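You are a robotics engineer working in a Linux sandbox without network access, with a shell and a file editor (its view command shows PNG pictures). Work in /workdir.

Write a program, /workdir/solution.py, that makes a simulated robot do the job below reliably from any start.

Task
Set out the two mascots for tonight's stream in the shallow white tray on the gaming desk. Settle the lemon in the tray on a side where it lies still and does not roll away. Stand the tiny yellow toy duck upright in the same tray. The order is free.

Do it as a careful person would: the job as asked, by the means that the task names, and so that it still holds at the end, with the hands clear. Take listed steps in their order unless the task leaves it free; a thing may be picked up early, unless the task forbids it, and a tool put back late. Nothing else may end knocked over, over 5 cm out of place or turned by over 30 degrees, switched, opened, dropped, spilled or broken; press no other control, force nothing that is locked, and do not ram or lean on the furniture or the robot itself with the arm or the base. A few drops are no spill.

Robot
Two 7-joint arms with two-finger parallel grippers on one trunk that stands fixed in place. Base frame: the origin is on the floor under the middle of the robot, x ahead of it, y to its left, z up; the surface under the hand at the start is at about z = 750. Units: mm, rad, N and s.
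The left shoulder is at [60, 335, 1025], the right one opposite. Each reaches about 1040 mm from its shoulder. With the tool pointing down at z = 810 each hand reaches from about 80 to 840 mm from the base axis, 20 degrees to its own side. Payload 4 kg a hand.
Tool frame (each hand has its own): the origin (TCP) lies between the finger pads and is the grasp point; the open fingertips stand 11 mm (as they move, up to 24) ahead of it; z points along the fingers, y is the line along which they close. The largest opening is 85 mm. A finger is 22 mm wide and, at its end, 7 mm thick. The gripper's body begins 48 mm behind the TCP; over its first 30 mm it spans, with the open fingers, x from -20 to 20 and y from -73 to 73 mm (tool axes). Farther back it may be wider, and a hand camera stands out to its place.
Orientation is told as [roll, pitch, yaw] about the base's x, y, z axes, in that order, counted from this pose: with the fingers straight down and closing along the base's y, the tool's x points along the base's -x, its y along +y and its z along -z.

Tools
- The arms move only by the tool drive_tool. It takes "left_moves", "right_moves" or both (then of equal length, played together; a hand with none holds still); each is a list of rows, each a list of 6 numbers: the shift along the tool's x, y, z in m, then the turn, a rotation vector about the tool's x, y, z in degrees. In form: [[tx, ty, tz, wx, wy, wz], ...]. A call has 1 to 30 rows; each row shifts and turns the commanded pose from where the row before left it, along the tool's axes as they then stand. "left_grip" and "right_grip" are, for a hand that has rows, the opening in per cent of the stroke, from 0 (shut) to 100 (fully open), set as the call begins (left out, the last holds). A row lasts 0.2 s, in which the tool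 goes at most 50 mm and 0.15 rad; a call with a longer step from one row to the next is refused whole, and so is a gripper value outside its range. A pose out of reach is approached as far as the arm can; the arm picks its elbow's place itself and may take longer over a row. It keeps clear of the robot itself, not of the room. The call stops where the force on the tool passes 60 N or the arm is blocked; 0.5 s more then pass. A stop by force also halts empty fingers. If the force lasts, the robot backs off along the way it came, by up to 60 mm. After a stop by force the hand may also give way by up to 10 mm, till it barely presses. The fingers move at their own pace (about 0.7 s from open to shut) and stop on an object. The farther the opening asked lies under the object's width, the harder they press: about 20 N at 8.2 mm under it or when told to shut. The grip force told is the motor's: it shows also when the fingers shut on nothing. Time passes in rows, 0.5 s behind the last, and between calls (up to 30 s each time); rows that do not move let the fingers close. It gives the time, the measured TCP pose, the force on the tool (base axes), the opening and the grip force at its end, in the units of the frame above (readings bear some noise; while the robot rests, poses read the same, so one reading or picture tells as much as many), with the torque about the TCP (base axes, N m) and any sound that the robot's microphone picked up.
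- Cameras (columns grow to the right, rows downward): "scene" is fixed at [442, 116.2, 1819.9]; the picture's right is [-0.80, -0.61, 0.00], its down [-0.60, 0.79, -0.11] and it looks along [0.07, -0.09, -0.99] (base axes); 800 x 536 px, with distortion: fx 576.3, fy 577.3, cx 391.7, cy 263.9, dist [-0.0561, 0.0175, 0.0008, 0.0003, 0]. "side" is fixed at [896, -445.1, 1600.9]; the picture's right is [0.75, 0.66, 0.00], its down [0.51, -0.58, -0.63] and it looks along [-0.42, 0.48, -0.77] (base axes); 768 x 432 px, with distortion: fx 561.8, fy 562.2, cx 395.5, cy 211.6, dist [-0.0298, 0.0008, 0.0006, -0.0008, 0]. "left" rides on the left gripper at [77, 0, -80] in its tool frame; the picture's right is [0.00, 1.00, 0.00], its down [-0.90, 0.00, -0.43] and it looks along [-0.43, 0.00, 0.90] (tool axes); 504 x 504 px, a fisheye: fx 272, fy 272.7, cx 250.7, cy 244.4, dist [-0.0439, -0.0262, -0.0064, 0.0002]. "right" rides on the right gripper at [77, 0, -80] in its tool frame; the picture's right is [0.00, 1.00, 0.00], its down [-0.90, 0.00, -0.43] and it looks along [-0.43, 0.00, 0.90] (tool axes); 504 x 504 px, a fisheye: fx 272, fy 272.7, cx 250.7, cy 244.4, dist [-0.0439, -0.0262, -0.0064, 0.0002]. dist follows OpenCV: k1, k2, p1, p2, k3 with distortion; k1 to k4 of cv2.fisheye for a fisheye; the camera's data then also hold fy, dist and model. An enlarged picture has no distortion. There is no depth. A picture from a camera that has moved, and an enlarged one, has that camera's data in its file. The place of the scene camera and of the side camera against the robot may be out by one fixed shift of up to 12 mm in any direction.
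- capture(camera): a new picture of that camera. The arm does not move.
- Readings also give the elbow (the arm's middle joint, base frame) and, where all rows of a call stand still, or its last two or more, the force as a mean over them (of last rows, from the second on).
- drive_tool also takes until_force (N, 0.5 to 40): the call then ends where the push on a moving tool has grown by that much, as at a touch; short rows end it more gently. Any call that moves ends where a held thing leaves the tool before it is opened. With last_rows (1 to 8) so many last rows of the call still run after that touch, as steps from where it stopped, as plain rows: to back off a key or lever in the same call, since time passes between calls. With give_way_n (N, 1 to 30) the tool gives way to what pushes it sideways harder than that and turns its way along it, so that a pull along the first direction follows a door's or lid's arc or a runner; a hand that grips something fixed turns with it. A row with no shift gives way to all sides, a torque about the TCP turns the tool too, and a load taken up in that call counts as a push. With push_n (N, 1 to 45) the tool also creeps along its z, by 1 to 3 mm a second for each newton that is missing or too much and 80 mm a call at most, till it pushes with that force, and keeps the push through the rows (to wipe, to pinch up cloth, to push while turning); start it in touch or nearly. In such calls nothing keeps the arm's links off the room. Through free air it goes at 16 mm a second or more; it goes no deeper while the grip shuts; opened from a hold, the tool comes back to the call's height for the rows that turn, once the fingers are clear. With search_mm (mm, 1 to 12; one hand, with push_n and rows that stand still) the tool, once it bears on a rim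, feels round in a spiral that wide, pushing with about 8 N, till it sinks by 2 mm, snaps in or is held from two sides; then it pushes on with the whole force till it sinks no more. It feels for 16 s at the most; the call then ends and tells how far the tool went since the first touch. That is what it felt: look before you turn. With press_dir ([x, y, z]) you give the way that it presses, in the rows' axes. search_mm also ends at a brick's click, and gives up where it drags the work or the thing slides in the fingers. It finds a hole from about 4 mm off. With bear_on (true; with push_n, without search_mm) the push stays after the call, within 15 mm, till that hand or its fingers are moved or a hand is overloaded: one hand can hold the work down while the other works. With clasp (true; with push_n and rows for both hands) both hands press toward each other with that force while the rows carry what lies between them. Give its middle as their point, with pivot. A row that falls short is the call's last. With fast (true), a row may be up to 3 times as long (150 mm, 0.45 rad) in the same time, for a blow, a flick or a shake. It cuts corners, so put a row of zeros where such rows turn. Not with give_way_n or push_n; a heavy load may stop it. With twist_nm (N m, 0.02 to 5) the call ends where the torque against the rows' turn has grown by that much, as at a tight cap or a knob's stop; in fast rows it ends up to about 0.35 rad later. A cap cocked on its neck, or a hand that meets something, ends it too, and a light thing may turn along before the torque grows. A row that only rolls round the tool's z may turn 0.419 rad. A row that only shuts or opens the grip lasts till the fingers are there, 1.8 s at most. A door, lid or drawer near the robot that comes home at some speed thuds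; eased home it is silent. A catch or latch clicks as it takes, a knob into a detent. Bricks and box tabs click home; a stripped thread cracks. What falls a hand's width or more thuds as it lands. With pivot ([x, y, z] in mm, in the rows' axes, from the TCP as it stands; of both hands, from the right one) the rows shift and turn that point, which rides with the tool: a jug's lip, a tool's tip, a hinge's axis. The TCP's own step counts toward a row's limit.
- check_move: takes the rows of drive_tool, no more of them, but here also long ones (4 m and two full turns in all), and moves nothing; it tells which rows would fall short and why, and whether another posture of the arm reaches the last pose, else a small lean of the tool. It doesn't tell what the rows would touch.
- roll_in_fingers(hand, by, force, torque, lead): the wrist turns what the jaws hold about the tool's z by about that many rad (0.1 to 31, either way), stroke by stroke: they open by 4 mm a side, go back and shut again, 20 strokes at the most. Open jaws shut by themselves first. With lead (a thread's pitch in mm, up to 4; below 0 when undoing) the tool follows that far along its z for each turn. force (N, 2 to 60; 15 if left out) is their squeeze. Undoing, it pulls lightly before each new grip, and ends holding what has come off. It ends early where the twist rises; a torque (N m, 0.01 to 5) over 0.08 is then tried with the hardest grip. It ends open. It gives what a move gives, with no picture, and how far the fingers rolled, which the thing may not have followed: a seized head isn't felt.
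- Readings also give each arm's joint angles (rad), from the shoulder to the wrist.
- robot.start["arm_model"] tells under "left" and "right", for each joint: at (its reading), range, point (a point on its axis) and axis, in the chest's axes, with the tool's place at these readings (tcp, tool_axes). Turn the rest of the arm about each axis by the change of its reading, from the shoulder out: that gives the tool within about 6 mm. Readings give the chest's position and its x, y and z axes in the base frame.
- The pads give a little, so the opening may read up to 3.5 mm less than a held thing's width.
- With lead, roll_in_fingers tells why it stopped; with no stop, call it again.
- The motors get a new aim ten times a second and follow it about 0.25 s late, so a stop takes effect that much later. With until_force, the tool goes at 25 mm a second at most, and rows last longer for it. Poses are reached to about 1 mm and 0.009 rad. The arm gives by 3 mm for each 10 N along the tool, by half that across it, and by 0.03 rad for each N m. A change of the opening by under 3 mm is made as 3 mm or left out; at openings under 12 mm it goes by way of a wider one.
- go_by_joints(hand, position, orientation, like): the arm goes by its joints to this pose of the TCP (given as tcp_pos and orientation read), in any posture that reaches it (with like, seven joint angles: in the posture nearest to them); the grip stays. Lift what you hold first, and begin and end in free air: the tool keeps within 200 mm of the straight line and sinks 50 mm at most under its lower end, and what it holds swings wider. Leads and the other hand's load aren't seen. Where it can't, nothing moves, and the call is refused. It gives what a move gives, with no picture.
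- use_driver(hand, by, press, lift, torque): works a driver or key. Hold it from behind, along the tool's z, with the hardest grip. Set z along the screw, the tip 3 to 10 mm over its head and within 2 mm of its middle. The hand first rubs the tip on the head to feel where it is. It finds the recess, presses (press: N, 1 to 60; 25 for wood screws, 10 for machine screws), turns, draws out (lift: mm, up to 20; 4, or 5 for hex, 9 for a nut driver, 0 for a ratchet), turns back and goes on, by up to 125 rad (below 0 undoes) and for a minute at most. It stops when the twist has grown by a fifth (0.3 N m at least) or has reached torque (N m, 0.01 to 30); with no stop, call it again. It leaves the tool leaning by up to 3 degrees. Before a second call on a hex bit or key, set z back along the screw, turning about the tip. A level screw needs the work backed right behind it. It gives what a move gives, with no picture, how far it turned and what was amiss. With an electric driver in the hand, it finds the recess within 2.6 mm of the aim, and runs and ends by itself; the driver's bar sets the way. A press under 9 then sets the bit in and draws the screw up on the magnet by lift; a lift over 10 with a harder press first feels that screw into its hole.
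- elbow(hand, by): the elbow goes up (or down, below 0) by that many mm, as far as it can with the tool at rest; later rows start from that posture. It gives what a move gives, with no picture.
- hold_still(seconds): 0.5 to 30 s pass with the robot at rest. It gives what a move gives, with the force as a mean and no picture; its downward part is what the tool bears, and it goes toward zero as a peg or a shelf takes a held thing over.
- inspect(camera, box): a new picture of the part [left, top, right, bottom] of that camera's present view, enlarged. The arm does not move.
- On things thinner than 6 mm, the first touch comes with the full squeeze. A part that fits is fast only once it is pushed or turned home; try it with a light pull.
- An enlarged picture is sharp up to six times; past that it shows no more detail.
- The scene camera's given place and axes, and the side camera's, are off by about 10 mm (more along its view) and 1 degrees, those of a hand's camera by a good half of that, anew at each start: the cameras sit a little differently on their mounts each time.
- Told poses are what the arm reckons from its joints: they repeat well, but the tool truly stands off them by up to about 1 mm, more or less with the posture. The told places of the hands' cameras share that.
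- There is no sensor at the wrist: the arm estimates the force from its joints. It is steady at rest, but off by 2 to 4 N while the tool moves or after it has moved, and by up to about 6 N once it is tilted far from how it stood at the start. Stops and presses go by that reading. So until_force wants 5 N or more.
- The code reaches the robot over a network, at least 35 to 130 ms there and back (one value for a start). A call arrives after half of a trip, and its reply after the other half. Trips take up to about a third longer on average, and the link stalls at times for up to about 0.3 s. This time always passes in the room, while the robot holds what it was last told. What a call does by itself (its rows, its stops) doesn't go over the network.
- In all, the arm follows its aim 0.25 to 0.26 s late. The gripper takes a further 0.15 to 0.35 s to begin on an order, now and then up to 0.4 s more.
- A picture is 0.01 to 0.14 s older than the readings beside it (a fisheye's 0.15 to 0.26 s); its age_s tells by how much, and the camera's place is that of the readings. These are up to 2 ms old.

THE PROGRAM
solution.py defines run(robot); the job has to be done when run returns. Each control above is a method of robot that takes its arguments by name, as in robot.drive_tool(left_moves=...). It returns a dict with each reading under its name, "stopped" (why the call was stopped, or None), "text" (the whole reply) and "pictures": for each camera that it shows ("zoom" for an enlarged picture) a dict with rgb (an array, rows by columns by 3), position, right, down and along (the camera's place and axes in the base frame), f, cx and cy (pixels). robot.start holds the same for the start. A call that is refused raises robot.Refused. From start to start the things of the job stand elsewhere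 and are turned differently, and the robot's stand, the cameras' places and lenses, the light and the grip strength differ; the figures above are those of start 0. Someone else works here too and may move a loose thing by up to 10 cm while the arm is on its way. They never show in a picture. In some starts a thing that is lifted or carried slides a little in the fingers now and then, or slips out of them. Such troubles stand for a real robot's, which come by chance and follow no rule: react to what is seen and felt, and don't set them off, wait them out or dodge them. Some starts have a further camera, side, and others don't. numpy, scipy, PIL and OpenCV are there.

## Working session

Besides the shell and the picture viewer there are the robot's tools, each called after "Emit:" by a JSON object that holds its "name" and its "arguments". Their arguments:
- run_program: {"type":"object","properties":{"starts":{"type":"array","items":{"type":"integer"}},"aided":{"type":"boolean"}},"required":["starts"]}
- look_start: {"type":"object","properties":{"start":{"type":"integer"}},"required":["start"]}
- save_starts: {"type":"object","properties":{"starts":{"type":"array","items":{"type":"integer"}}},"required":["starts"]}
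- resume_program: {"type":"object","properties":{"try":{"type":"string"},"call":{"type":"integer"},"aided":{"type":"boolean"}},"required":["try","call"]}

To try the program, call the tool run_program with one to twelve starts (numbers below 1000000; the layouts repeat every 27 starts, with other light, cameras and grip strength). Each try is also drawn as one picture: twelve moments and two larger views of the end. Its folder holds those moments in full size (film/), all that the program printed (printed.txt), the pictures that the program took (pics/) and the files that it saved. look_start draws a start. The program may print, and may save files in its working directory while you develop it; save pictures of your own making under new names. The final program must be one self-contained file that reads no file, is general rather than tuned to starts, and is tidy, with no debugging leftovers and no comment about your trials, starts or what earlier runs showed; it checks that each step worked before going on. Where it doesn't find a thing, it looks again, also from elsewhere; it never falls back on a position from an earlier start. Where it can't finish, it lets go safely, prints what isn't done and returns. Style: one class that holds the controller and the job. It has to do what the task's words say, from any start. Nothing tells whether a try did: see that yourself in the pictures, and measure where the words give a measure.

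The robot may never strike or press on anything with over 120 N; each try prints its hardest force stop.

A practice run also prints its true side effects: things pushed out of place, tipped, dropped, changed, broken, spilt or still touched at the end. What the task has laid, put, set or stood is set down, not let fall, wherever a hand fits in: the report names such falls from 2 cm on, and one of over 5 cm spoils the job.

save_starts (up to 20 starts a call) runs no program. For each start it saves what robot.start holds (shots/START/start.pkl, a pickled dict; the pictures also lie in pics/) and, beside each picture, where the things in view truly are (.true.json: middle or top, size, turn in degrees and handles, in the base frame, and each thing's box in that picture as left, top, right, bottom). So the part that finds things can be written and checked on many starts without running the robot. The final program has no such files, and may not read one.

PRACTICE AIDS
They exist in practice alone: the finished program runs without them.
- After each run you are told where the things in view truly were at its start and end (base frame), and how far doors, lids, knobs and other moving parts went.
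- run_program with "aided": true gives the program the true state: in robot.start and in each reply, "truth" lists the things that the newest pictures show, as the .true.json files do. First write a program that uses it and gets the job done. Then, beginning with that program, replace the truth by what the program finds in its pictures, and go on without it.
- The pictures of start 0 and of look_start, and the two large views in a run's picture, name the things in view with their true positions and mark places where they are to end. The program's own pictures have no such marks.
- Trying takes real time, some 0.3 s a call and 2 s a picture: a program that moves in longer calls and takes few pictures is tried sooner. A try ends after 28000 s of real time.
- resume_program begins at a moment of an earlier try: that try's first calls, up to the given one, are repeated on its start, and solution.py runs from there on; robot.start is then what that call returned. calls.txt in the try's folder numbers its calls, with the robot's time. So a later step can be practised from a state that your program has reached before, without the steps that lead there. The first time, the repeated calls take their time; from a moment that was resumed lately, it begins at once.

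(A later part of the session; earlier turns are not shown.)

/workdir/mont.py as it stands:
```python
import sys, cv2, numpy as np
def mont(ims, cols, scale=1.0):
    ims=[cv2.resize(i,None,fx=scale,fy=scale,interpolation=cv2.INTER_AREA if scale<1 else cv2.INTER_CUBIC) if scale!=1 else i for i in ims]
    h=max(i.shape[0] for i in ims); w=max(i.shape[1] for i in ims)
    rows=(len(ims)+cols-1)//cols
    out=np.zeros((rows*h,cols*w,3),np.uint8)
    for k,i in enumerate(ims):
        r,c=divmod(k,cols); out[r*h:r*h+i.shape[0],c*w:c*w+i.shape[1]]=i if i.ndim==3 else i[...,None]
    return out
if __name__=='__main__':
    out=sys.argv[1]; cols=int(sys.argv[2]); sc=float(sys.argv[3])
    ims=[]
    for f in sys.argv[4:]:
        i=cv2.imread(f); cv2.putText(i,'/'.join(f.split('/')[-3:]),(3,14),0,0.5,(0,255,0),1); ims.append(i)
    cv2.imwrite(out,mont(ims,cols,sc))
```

```bash
cd /workdir; ls; echo ----; cat lib.py; echo ----; cat base.py
```

```text
base.py
cal.py
cal2.py
duck.py
e1.py
e2.py
e3.py
kin.py
lib.py
mont.py
mounts.pkl
pics
runs
shots
solution.py
start0
summ.py
v
----
import pickle, json, glob, numpy as np, cv2
def load(n): return pickle.load(open(f'/workdir/shots/{n}/start.pkl','rb'))
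def truth(n):
    T={}
    for f in glob.glob(f'/workdir/shots/{n}/pics/*.true.json'):
        for t in json.load(open(f))['things']: T[t['name']]=t
    return T
def origin(n):
    tr=truth(n)['badge blanks tray']; return np.array(tr.get('top',tr.get('centre')))*[1,1,0]
def loadpic(png):
    p=json.load(open(png[:-4]+'.json')); p['rgb']=cv2.imread(png)[...,::-1].copy()
    for k in('position','right','down','along'): p[k]=np.array(p[k],float)
    return p
def project(p,X):
    X=np.asarray(X,float); R=np.array([p['right'],p['down'],p['along']]); c=(X-p['position'])@R.T
    fx=p['f']; fy=p.get('fy',fx); d=p.get('dist')
    if p.get('model')=='fisheye':
        r=np.hypot(c[...,0],c[...,1])+1e-9; t=np.arctan2(r,c[...,2]); t2=t*t
        td=t*(1+t2*(d[0]+t2*(d[1]+t2*(d[2]+t2*d[3])))); x=c[...,0]/r*td; y=c[...,1]/r*td
    else:
        x=c[...,0]/c[...,2]; y=c[...,1]/c[...,2]
        if d is not None:
            r2=x*x+y*y; k=1+r2*(d[0]+r2*(d[1]+r2*d[4]))
            x,y=x*k+2*d[2]*x*y+d[3]*(r2+2*x*x), y*k+d[2]*(r2+2*y*y)+2*d[3]*x*y
    return np.stack([x*fx+p['cx'],y*fy+p['cy']],-1)
def ray(p,uv):
    uv=np.asarray(uv,float); fx=p['f']; fy=p.get('fy',fx); d=p.get('dist')
    x=(uv[...,0]-p['cx'])/fx; y=(uv[...,1]-p['cy'])/fy
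    if p.get('model')=='fisheye':
        td=np.hypot(x,y)+1e-9; t=td.copy()
        for _ in range(20):
            t2=t*t; t=np.minimum(td/(1+t2*(d[0]+t2*(d[1]+t2*(d[2]+t2*d[3])))),1.4)
        c=np.stack([x/td*np.sin(t),y/td*np.sin(t),np.cos(t)],-1)
    else:
        if d is not None:
            x0,y0=x,y
            for _ in range(10):
                r2=x*x+y*y; k=1+r2*(d[0]+r2*(d[1]+r2*d[4]))
                x,y=(x0-2*d[2]*x*y-d[3]*(r2+2*x*x))/k,(y0-d[2]*(r2+2*y*y)-2*d[3]*x*y)/k
        c=np.stack([x,y,np.ones_like(x)],-1); c/=np.linalg.norm(c,axis=-1,keepdims=True)
    return c@np.array([p['right'],p['down'],p['along']])
def tri(os_,ds):
    A=np.zeros((3,3));b=np.zeros(3)
    for o,d in zip(os_,ds):
        M=np.eye(3)-np.outer(d,d);A+=M;b+=M@o
    X=np.linalg.solve(A,b)
    return X,[float(np.linalg.norm(np.cross(X-o,d))) for o,d in zip(os_,ds)]
def virt(p,target,half,size=400,up=(0,0,1)):
    """virtual pinhole view toward target, half = half-size in mm at the target"""
    a=np.asarray(target,float)-p['position']; D=np.linalg.norm(a); a/=D
    r=np.cross(a,up); r/=np.linalg.norm(r); dn=np.cross(a,r); f=size/2/half*D
    q=dict(position=p['position'],right=r,down=dn,along=a,f=f,cx=size/2,cy=size/2)
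    g=np.stack(np.meshgrid(np.arange(size),np.arange(size)),-1)
    uv=project(p,p['position']+1000*ray(q,g)).astype(np.float32)
    q['rgb']=cv2.remap(p['rgb'],uv[...,0],uv[...,1],cv2.INTER_CUBIC)
    return q
----
import numpy as np, cv2, pickle
from scipy.spatial.transform import Rotation as Rot
R0=np.diag([-1.,1,-1])
def slant(az,tilt,flip=False):
    R=Rot.from_euler('z',az,degrees=True).as_matrix()@Rot.from_euler('y',-tilt,degrees=True).as_matrix()@R0
    return R@np.diag([-1.,-1,1]) if flip else R
class B:
    def __init__(s,robot):
        s.r=robot; s.last=robot.start; s.log=[]
        s.T={t['name']:t for t in robot.start.get('truth',[])}
    def upd(s,r):
        s.last={**s.last,**r}
        for t in r.get('truth',[]) or []: s.T[t['name']]=t
        return r
    def pose(s,h):
        return np.array(s.last[h+'_tcp_pos']),Rot.from_euler('xyz',s.last[h+'_orientation']).as_matrix()@R0
    def rows(s,p0,Ra,p1,Rb,step=40,turn=0.13):
        w=Rot.from_matrix(Ra.T@Rb).as_rotvec(); n=int(max(1,np.ceil(np.linalg.norm(p1-p0)/step),np.ceil(np.linalg.norm(w)/turn)))
        out=[]
        for i in range(n):
            R=Ra@Rot.from_rotvec(w*i/n).as_matrix()
            out.append([*(R.T@(p1-p0)/n/1000),*np.degrees(w/n)])
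        return [[float(v) for v in r] for r in out]
    def go(s,h,p,R=None,step=40,grip=None,**kw):
        p0,Ra=s.pose(h); R=Ra if R is None else R; p=np.array(p,float)
        rows=s.rows(p0,Ra,p,R,step)
        if grip is not None: kw[h+'_grip']=grip
        for i in range(0,len(rows),30):
            r=s.upd(s.r.drive_tool(**{h+'_moves':rows[i:i+30]},**kw))
            if r['stopped']: print('STOP',r['stopped'],r['text'][-300:] if 'force on the tool changed' not in r['stopped'] else ''); break
        q,Q=s.pose(h)
        print(h,'->',p.round(1),'err',(q-p).round(1),round(np.degrees(Rot.from_matrix(Q.T@R).magnitude()),2),'q',r[h+'_joint angles'],'elb',r[h+'_elbow'],'F',r[h+'_contact_force'],'w',r[h+'_width'],r[h+'_grip_force'],list(r['pictures']))
        return r
    def grip(s,h,g):
        r=s.upd(s.r.drive_tool(**{h+'_moves':[[0]*6],h+'_grip':g})); print('grip',g,r[h+'_width'],r[h+'_grip_force'],r[h+'_contact_force'],r['stopped']); return r
    def zoom(s,cam,X,half,tag=''):
        p=s.cam(cam)
        uv=project(p,X); D=np.linalg.norm(np.array(X)-p['position']); h=half*p['f']/D
        H,W=p['rgb'].shape[:2]
        box=[int(max(0,uv[0]-h)),int(max(0,uv[1]-h)),int(min(W,uv[0]+h)),int(min(H,uv[1]+h))]
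        try: r=s.upd(s.r.inspect(camera=cam,box=box))
        except s.r.Refused as e: print('refused',e); return None
        z=r['pictures']['zoom']; print('zoom',cam,box,z['rgb'].shape,z['f'],z['cx'],z['cy'])
        s.log.append(dict(tag=tag,cam=cam,pic=z,T=dict(s.T),pose={h:s.pose(h) for h in('left','right')},w={h:s.last[h+'_width'] for h in('left','right')}))
        return z
    def cam(s,cam):
        if cam in('scene','side'): return s.r.start['pictures'][cam]
        return s.upd(s.r.capture(camera=cam))['pictures'][cam]
    def save(s): pickle.dump(s.log,open('log.pkl','wb'))
def project(p,X):
    X=np.asarray(X,float); R=np.array([p['right'],p['down'],p['along']]); c=(X-p['position'])@R.T
    fx=p['f']; fy=p.get('fy',fx); d=p.get('dist')
    if p.get('model')=='fisheye':
        r=np.hypot(c[...,0],c[...,1])+1e-9; t=np.arctan2(r,c[...,2]); t2=t*t
        td=t*(1+t2*(d[0]+t2*(d[1]+t2*(d[2]+t2*d[3])))); x=c[...,0]/r*td; y=c[...,1]/r*td
    else:
        x=c[...,0]/c[...,2]; y=c[...,1]/c[...,2]
        if d is not None:
            r2=x*x+y*y; k=1+r2*(d[0]+r2*(d[1]+r2*d[4]))
            x,y=x*k+2*d[2]*x*y+d[3]*(r2+2*x*x), y*k+d[2]*(r2+2*y*y)+2*d[3]*x*y
    return np.stack([x*fx+p['cx'],y*fy+p['cy']],-1)
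def ray(p,uv):
    uv=np.asarray(uv,float); fx=p['f']; fy=p.get('fy',fx); d=p.get('dist')
    x=(uv[...,0]-p['cx'])/fx; y=(uv[...,1]-p['cy'])/fy
    if p.get('model')=='fisheye':
        td=np.hypot(x,y)+1e-9; t=td.copy()
        for _ in range(20):
            t2=t*t; t=np.minimum(td/(1+t2*(d[0]+t2*(d[1]+t2*(d[2]+t2*d[3])))),1.4)
        c=np.stack([x/td*np.sin(t),y/td*np.sin(t),np.cos(t)],-1)
    else:
        if d is not None:
            x0,y0=x,y
            for _ in range(10):
                r2=x*x+y*y; k=1+r2*(d[0]+r2*(d[1]+r2*d[4]))
                x,y=(x0-2*d[2]*x*y-d[3]*(r2+2*x*x))/k,(y0-d[2]*(r2+2*y*y)-2*d[3]*x*y)/k
        c=np.stack([x,y,np.ones_like(x)],-1); c/=np.linalg.norm(c,axis=-1,keepdims=True)
    return c@np.array([p['right'],p['down'],p['along']])
def tri(os_,ds):
    A=np.zeros((3,3));b=np.zeros(3)
    for o,d in zip(os_,ds):
        M=np.eye(3)-np.outer(d,d);A+=M;b+=M@o
    X=np.linalg.solve(A,b)
    return X,[float(np.linalg.norm(np.cross(X-o,d))) for o,d in zip(os_,ds)]
```

```bash
cd /workdir; cat kin.py; echo ----; cat cal.py; echo ----; cat cal2.py; echo ----; cat duck.py; echo ----; cat e3.py
```

```text
import numpy as np
from scipy.spatial.transform import Rotation as Rot
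class Arm:
    def __init__(s,start,h):
        m=start['arm_model'][h]; s.at=np.array(m['at']); s.rng=np.array(m['range'])
        C=np.array(start['chest axes']).T; c=np.array(start['chest position'])
        s.pt=np.array(m['point'])@C.T+c; s.ax=np.array(m['axis'])@C.T; s.ax/=np.linalg.norm(s.ax,axis=1)[:,None]
        s.tcp=C@np.array(m['tcp'])+c; s.R=Rot.from_matrix(C@np.array(m['tool_axes']).T).as_matrix()
    def fk(s,q):
        R=np.eye(3);t=np.zeros(3);P=[];A=[]
        for i,Ri in enumerate(Rot.from_rotvec(s.ax*(q-s.at)[:,None]).as_matrix()):
            P.append(R@s.pt[i]+t);A.append(R@s.ax[i])
            t=t+R@(s.pt[i]-Ri@s.pt[i]);R=R@Ri
        return R@s.tcp+t,R@s.R,np.array(P),np.array(A)
    def swivel(s,P):
        a=P[5]-P[1];a/=np.linalg.norm(a);up=np.array([0,0,1.])-a[2]*a;up/=np.linalg.norm(up);l=np.cross(up,a)
        e=P[3]-P[1];return np.arctan2(e@l,e@up)
    def ik(s,p,R,q,sw=None,n=60):
        q=np.array(q,float)
        for _ in range(n):
            t,Q,P,A=s.fk(q)
            e=np.r_[(p-t)/300,Rot.from_matrix(R@Q.T).as_rotvec()];J=np.r_[np.cross(A,t-P).T/300,A.T]
            if sw is not None:
                s0=s.swivel(P);g=[(s.swivel(s.fk(q+1e-4*np.eye(7)[i])[2])-s0)/1e-4 if i<4 else 0 for i in range(7)]
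                e=np.r_[e,sw-s0];J=np.r_[J,[g]]
            if np.abs(e).max()<1e-3: return q,True
            d=J.T@np.linalg.solve(J@J.T+1e-4*np.eye(len(e)),e);q+=d*min(1,0.3/np.abs(d).max())
        return q,False
----
import pickle,cv2,numpy as np
from lib import *
from scipy.spatial.transform import Rotation as Rot
from scipy.optimize import least_squares
from scipy.ndimage import map_coordinates
np.set_printoptions(precision=2,suppress=True,linewidth=200)
def fixed(p,R,m):
    q=dict(p); q['position']=p['position']+R@m[:3]; M=Rot.from_rotvec(R@np.radians(m[3:6])).as_matrix()
    for k in('right','down','along'): q[k]=M@p[k]
    return q
def tip(w): return 11+np.sqrt(57.5**2-(w/2-5.5)**2)-44
def finger_edges(w,g=(0,0,7)):
    z=tip(w)+g[0];E=[]
    for s in(1,-1):
        a,b=s*(w/2+g[1]),s*(w/2+g[1]+g[2])
        E+=[([11,a,z],[11,b,z]),([11,a,z],[-11,a,z]),([-11,a,z],[-11,a,z-20]),([11,b,z],[11,b,z-6])]
    return np.array(E,float)
def edgepts(img,p,E,inside,rng,sign,n=12):
    out=[]
    for k,(a,b) in enumerate(E):
        t=np.linspace(.12,.88,n)[:,None]; uv=project(p,a+(b-a)*t); d=uv[-1]-uv[0]; nn=np.array([-d[1],d[0]])/np.linalg.norm(d)
        if nn@(uv.mean(0)-project(p,inside[k]))<0: nn=-nn
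        s=np.arange(-rng,rng+.1,.25)
        for u in uv:
            P=u+s[:,None]*nn
            if P.min()<2 or P.max()>501: continue
            v=map_coordinates(img,[P[:,1],P[:,0]],order=1); g=sign*(v[8:]-v[:-8]); i=g.argmax()
            if g[i]>25 and 0<i<len(g)-1:
                j=np.arange(max(0,i-6),min(len(g),i+7)); ww=np.maximum(g[j]-g[i]*.5,0); out.append((k,*(u+nn*(s[j+4]@ww/ww.sum()))))
    return np.array(out).reshape(-1,3)
def lined(p,E,pts):
    d=ray(p,pts[:,1:]); e=E[pts[:,0].astype(int)]; n=np.cross(e[:,0]-p['position'],e[:,1]-p['position']); n/=np.linalg.norm(n,axis=1)[:,None]
    return (n*d).sum(1)*p['f']
if __name__=='__main__':
  from scipy.signal import fftconvolve
  for n in(1,2,4,5,6,7,8,9):
    L=pickle.load(open(f'runs/006_start{n}/log.pkl','rb')); O=origin(n)
    C=O+np.array([[80,55,762],[-80,55,762],[-80,-55,762],[80,-55,762]]); TE=np.array([(C[i],C[(i+1)%4]) for i in range(4)],float)
    for h in('right','left'):
        V=[l for l in L if l['tag']=='calz' and l['cam']==h][:2]
        l=V[0]; p0,R=l['pose'][h]; g=cv2.GaussianBlur(l['pic']['rgb'].astype(np.float32).mean(2),(0,0),1)
        best=None
        E=finger_edges(l['w'][h]); X=(E[:,0,None]+(E[:,1]-E[:,0])[:,None]*np.linspace(.1,.9,6)[None,:,None])
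        G=np.hypot(cv2.Sobel(g,-1,1,0),cv2.Sobel(g,-1,0,1))*(cv2.erode(g,np.ones((7,7)))<90); G=cv2.GaussianBlur(np.minimum(G,300),(0,0),2)
        M=np.stack(np.meshgrid(*[np.arange(-15,15.1,1)]*3),-1).reshape(-1,3)
        uv=project(l['pic'],p0+(X.reshape(1,-1,3)-M[:,None])@R.T).round().astype(int).clip(0,503)
        m=M[G[uv[...,1],uv[...,0]].sum(1).argmax()]
        x=np.r_[m,0,0,0,0,0,7.]
        for rng,trng in((6,14),(4,6),(3,3)):
            D=[]
            for l in V:
                p0,R=l['pose'][h]; q=fixed(l['pic'],R,x); g=cv2.GaussianBlur(l['pic']['rgb'].astype(np.float32).mean(2),(0,0),.7); w=l['w'][h]
                E=p0+finger_edges(w,x[6:])@R.T; ins=[p0+R@[0,s*(w/2+3.5),tip(w)-15] for s in(1,1,1,1,-1,-1,-1,-1)]
                D.append((l,edgepts(g,q,E,ins,rng,1),edgepts(g,q,TE,[O+[0,0,762]]*4,trng,-1,30)))
            def res(x):
                r=[]
                for l,f,t in D:
                    p0,R=l['pose'][h]; q=fixed(l['pic'],R,x); r+=[lined(q,p0+finger_edges(l['w'][h],x[6:])@R.T,f),0.3*lined(q,TE,t)]
                return np.concatenate(r)
            s=least_squares(res,x,loss='cauchy',f_scale=.4); x=s.x
        print(n,h,x,np.median(abs(s.fun)).round(2),[l['w'][h] for l in V])
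----
from cal import *
X0={(1,'right'):[0.54,-2.11,3.92,0.44,0.45,-0.04],(1,'left'):[5.05,8.06,-3.15,-0.31,0.42,0.24],(2,'right'):[8.21,0.67,-7.84,-0.65,-0.22,-0.23],(2,'left'):[3.84,-3.27,2.67,-0.58,-0.2,-0.59],
(4,'right'):[-2.51,3.37,-7.1,-0.15,0.2,0.52],(4,'left'):[-3.03,0.5,-6.64,0.38,0.25,-0.16],(5,'right'):[5.87,0.6,-2.59,0.3,1.13,0.09],(5,'left'):[-3.92,0.39,-0.7,0.11,-0.71,0.14],
(6,'right'):[-1.12,-0.42,9.99,-0.51,-1.14,0.13],(6,'left'):[-1.78,-0.12,7.82,-0.27,-0.49,0.],(7,'right'):[3.17,5.31,-3.1,0.06,-0.24,-0.13],(7,'left'):[-0.47,4.07,-0.37,0.1,-0.11,0.02],(8,'right'):[6.51,8.87,-3.23,-0.27,-1.16,0.1],(8,'left'):[-0.05,5.25,1.8,-0.61,-0.27,-0.14]}
K=list(X0); LL={n:pickle.load(open(f'runs/006_start{n}/log.pkl','rb')) for n in {k[0] for k in K}}; OO={n:origin(n) for n in LL}
def TE(O,g):
    C=O+np.array([[g[0],g[1],g[2]],[-g[0],g[1],g[2]],[-g[0],-g[1],g[2]],[g[0],-g[1],g[2]]]); return np.array([(C[i],C[(i+1)%4]) for i in range(4)],float)
def FE(w,g):
    E=finger_edges(w,g[:3]); E[...,0]*=g[3]/11; return E
x=np.r_[-3,0,6.5,11,80,55,762,np.concatenate([X0[k] for k in K])]
for rng in(4,3):
    D=[]
    for i,(n,h) in enumerate(K):
        for j,l in enumerate([l for l in LL[n] if l['tag']=='calz' and l['cam']==h]):
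            p0,R=l['pose'][h]; q=fixed(l['pic'],R,x[7+6*i:]); g=cv2.GaussianBlur(l['pic']['rgb'].astype(np.float32).mean(2),(0,0),.7); w=l['w'][h]
            ins=[p0+R@[0,s*(w/2+3.5),tip(w)-15] for s in(1,1,1,1,-1,-1,-1,-1)]
            f=edgepts(g,q,p0+FE(w,x)@R.T,ins,rng,1) if j<2 else np.zeros((0,3))
            D.append((i,n,h,l,f,edgepts(g,q,TE(OO[n],x[4:]),[OO[n]+[0,0,762]]*4,rng,-1,30)))
    def res(x):
        r=[]
        for i,n,h,l,f,t in D:
            p0,R=l['pose'][h]; q=fixed(l['pic'],R,x[7+6*i:]); r+=[lined(q,p0+FE(l['w'][h],x)@R.T,f),0.3*lined(q,TE(OO[n],x[4:]),t)]
        return np.concatenate(r)
    s=least_squares(res,x,loss='cauchy',f_scale=.4,max_nfev=25,x_scale='jac'); x=s.x
    print(x[:7],np.median(abs(s.fun)))
print(x[7:].reshape(-1,6),x[7:].reshape(-1,6).mean(0))
pickle.dump({k:x[7+6*i:13+6*i] for i,k in enumerate(K)},open('mounts.pkl','wb'))
----
from cal import *
from mont import mont
def gap(shape,R,t,o,d):
    a=((o-t)@R-shape[:,None,:3])/shape[:,None,3:]; b=(d@R)/shape[:,None,3:]
    v=a-b*((a*b).sum(-1)/(b*b).sum(-1))[...,None]; r=np.linalg.norm(v,axis=-1)+1e-9
    return ((r-1)*r/np.linalg.norm(v/shape[:,None,3:],axis=-1)).min(0)
def seg(rgb):
    f=cv2.GaussianBlur(rgb.astype(np.float32),(0,0),1.2); c=np.minimum(f[...,0],f[...,1])-f[...,2]
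    m=(c>0.3*np.percentile(c,99)).astype(np.uint8); m=cv2.morphologyEx(m,cv2.MORPH_OPEN,np.ones((3,3)))
    cs=cv2.findContours(m,cv2.RETR_EXTERNAL,cv2.CHAIN_APPROX_NONE)[0]
    return max(cs,key=cv2.contourArea)[:,0].astype(float)
def SH(g):
    return np.array([[0,0,0,g[0],g[1],g[2]],[g[3],0,g[4],g[5],g[5],g[5]],[g[6],0,g[7],g[8],g[9],g[10]],[g[11],0,-g[15]+.5,g[12],g[13],.7],[g[11],0,-g[15]+g[14],g[12],g[13],.7]])
if __name__=='__main__':
    M=pickle.load(open('mounts.pkl','rb')); D=[]
    for n in(1,2,4,5,6,7,8):
        for l in pickle.load(open(f'runs/006_start{n}/log.pkl','rb')):
            if l['tag'] in('near','near2') and l['pic'].get('model')!='fisheye':
                D.append((n,l,fixed(l['pic'],l['pose']['left'][1],M[n,'left'])))
    D+=[(3,l,l['pic']) for l in pickle.load(open('runs/003_start3/log.pkl','rb')) if l['tag']=='duck']
    D=[(n,l,p,seg(p['rgb'])) for n,l,p in D]; D=[d for d in D if d[3].min()>3 and d[3].max()<max(d[2]['rgb'].shape)-4]
    rays=[ray(p,c[::6]) for n,l,p,c in D]
    def pose(l,g,e):
        t=l['T']['toy duck']; R=Rot.from_euler('z',t['yaw']-90+e[3],degrees=True).as_matrix(); return R,np.array(t['centre'])+R@[-2.2,0,g[15]-13]+e[:3]
    g=np.array([10.5,9,7.8,4.5,10.3,6.2,11,10.3,4,2,1.8,0,7.9,7,1.5,9.5]);x=np.r_[g,np.zeros(4*len(D))]
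    for i,(n,l,p,c) in enumerate(D):
        R,t=pose(l,g,np.zeros(4)); d=rays[i].mean(0); d/=np.linalg.norm(d); v=t+[0,0,4]-p['position']; x[16+4*i:19+4*i]=d*(v@d)-v
    def res(x):
        r=[]
        for i,(n,l,p,c) in enumerate(D):
            e=x[16+4*i:20+4*i]; r+=[gap(SH(x),*pose(l,x,e),p['position'],rays[i]),e[:3]*(0.1 if n!=3 else .005),e[3:]*.1]
        return np.concatenate(r+[[3*(x[15]+x[4]+x[5]-26)]])
    s=least_squares(res,x,loss='soft_l1',f_scale=.15); x=s.x
    print(SH(x),x[15],np.std(s.fun)); 
    for d,e in zip(D,x[16:].reshape(-1,4)): print(d[0],d[1]['tag'],d[1]['cam'],(d[1]['pose']['left'][1].T@e[:3]),e[3].round(1))
    ims=[]
    for i,(n,l,p,c) in enumerate(D):
        G=np.stack(np.meshgrid(np.arange(p['rgb'].shape[1]),np.arange(p['rgb'].shape[0])),-1)
        m=(gap(SH(x),*pose(l,x,x[16+4*i:20+4*i]),p['position'],ray(p,G.reshape(-1,2)))<0).reshape(G.shape[:2]).astype(np.uint8)
        im=p['rgb'][...,::-1].copy(); cv2.drawContours(im,cv2.findContours(m,0,1)[0],-1,(0,0,255),1); u,v=c.mean(0).astype(int); ims.append(im[max(0,v-150):v+150,max(0,u-130):u+130])
    cv2.imwrite('v/a.png',mont(ims[::2]+ims[-4::2],6))
----
import builtins
F=open('log.txt','w')
def print(*a): builtins.print(*a,file=F,flush=True)
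def run(robot):
    b=B(robot)
    def tell(tag):
        r=b.upd(robot.capture(camera='scene')); r={**b.last}
        print('  T',tag,round(r['time_s'],1),[(t['name'][:5],t.get('centre',t.get('top')),t.get('yaw'),t.get('tilt')) for t in r['truth'] if t['name'] in('lemon','toy duck','badge blanks tray')])
    def rel(tag,h,name):
        r=b.upd(robot.capture(camera=h)); r={**b.last}; p,R=b.pose(h); t=b.T[name]
        print('  rel',tag,round(r['time_s'],1),(R.T@(np.array(t['centre'])-p)).round(1),t['centre'],t['yaw'],t['tilt'],r[h+'_width'],r[h+'_grip_force'], name in [x['name'] for x in r['truth']])
        b.log.append(dict(tag=tag,cam=h,pic=r['pictures'][h],T=dict(b.T),pose={h:b.pose(h)},w={h:r[h+'_width']}))
    def tray():
        tr=b.T['badge blanks tray']; return np.array(tr.get('top',tr.get('centre')))*[1,1,0]
    def lem():
        t=b.T['lemon']; return np.array(t['centre']),slant((t['yaw']+150)%180-150,0)
    O=tray()
    def calib(h,views):
        for az,tilt,z,g in views:
            R=slant(az,tilt); d=R@np.array([-77,0,100.]); tip=O+[0,0,753]-d*(z-753)/-d[2]
            b.go(h,tip-20*R[:,2],R,grip=g); b.upd(robot.hold_still(seconds=0.5)); rel('cal',h,'lemon'); b.zoom(h,tip,48,'calz')
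    calib('right',[(-90,0,815,70),(0,0,815,40),(0,30,830,40)])
    b.go('right',O+[60,-280,950],slant(-45,0),grip=100)
    r=b.upd(robot.elbow(hand='left',by=40))
    b.go('left',O+[60,80,950],slant(-10,10))
    calib('left',[(0,0,815,40),(-60,0,815,50),(-25,35,830,50)])
    b.go('left',O+[60,80,950],slant(-10,10))
    b.go('left',O+[150,250,980],slant(0,10))
    L,R=lem(); b.go('right',L+[0,0,110],R); rel('over','right','lemon')
    L,R=lem(); b.go('right',L+[0,0,60],R,grip=88); rel('over2','right','lemon')
    L,R=lem(); b.go('right',L+[0,0,60],R); b.go('right',L+[0,0,5],R,until_force=10); b.grip('right',0); rel('gripped','right','lemon')
    b.go('right',L+[0,0,35],R,step=15); rel('lifted','right','lemon')
    O=tray(); R=slant(-90,0); b.go('right',O+[35,0,813],R,step=20); rel('carried','right','lemon')
    O=tray(); b.go('right',O+[35,0,795],R,step=20); b.go('right',O+[35,0,780],R,step=1.5,until_force=6); rel('down','right','lemon')
    b.grip('right',88); rel('open','right','lemon'); b.go('right',O+[35,0,900],R); rel('up','right','lemon')
    b.go('right',O+[60,-280,950],slant(-45,0))
    pass
    R=slant(28,35)
    b.go('left',O+[220,300,980],R,grip=50); rel('far','left','toy duck')
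    def duck(): return np.array(b.T['toy duck']['centre'])-[0,0,13]+[0,0,28]-np.array([.88,.47,0])*7
    b.go('left',duck()-70*R[:,2],R); rel('near','left','toy duck'); b.zoom('left',b.T['toy duck']['centre'],25,'near')
    b.go('left',duck()-35*R[:,2],R); rel('near2','left','toy duck'); b.zoom('left',b.T['toy duck']['centre'],25,'near2')
    b.go('left',duck()-35*R[:,2],R); D=duck(); b.go('left',D,R,until_force=8); rel('at','left','toy duck'); b.grip('left',0); rel('gripped','left','toy duck'); b.zoom('left',b.T['toy duck']['centre'],25,'gripped')
    b.go('left',D+[-15,-8,15],R,step=15); rel('lifted','left','toy duck')
    b.go('left',O+[250,280,892],R,step=25); rel('carry1','left','toy duck')
    R=slant(-25,35)
    b.go('left',O+[-40,0,850],R,step=25); rel('carry2','left','toy duck'); b.zoom('left',b.T['toy duck']['centre'],25,'carry2')
    O=tray(); b.go('left',O+[-45,0,790],R); rel('low','left','toy duck'); b.go('left',O+[-45,0,775],R,step=1.0,until_force=6); rel('down','left','toy duck')
    b.grip('left',45); rel('open','left','toy duck'); p=b.pose('left')[0]; b.go('left',p-60*R[:,2]+[0,0,20],R); rel('up','left','toy duck'); b.zoom('left',b.T['toy duck']['centre'],25,'end')
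    tell('end')
    b.save()
```

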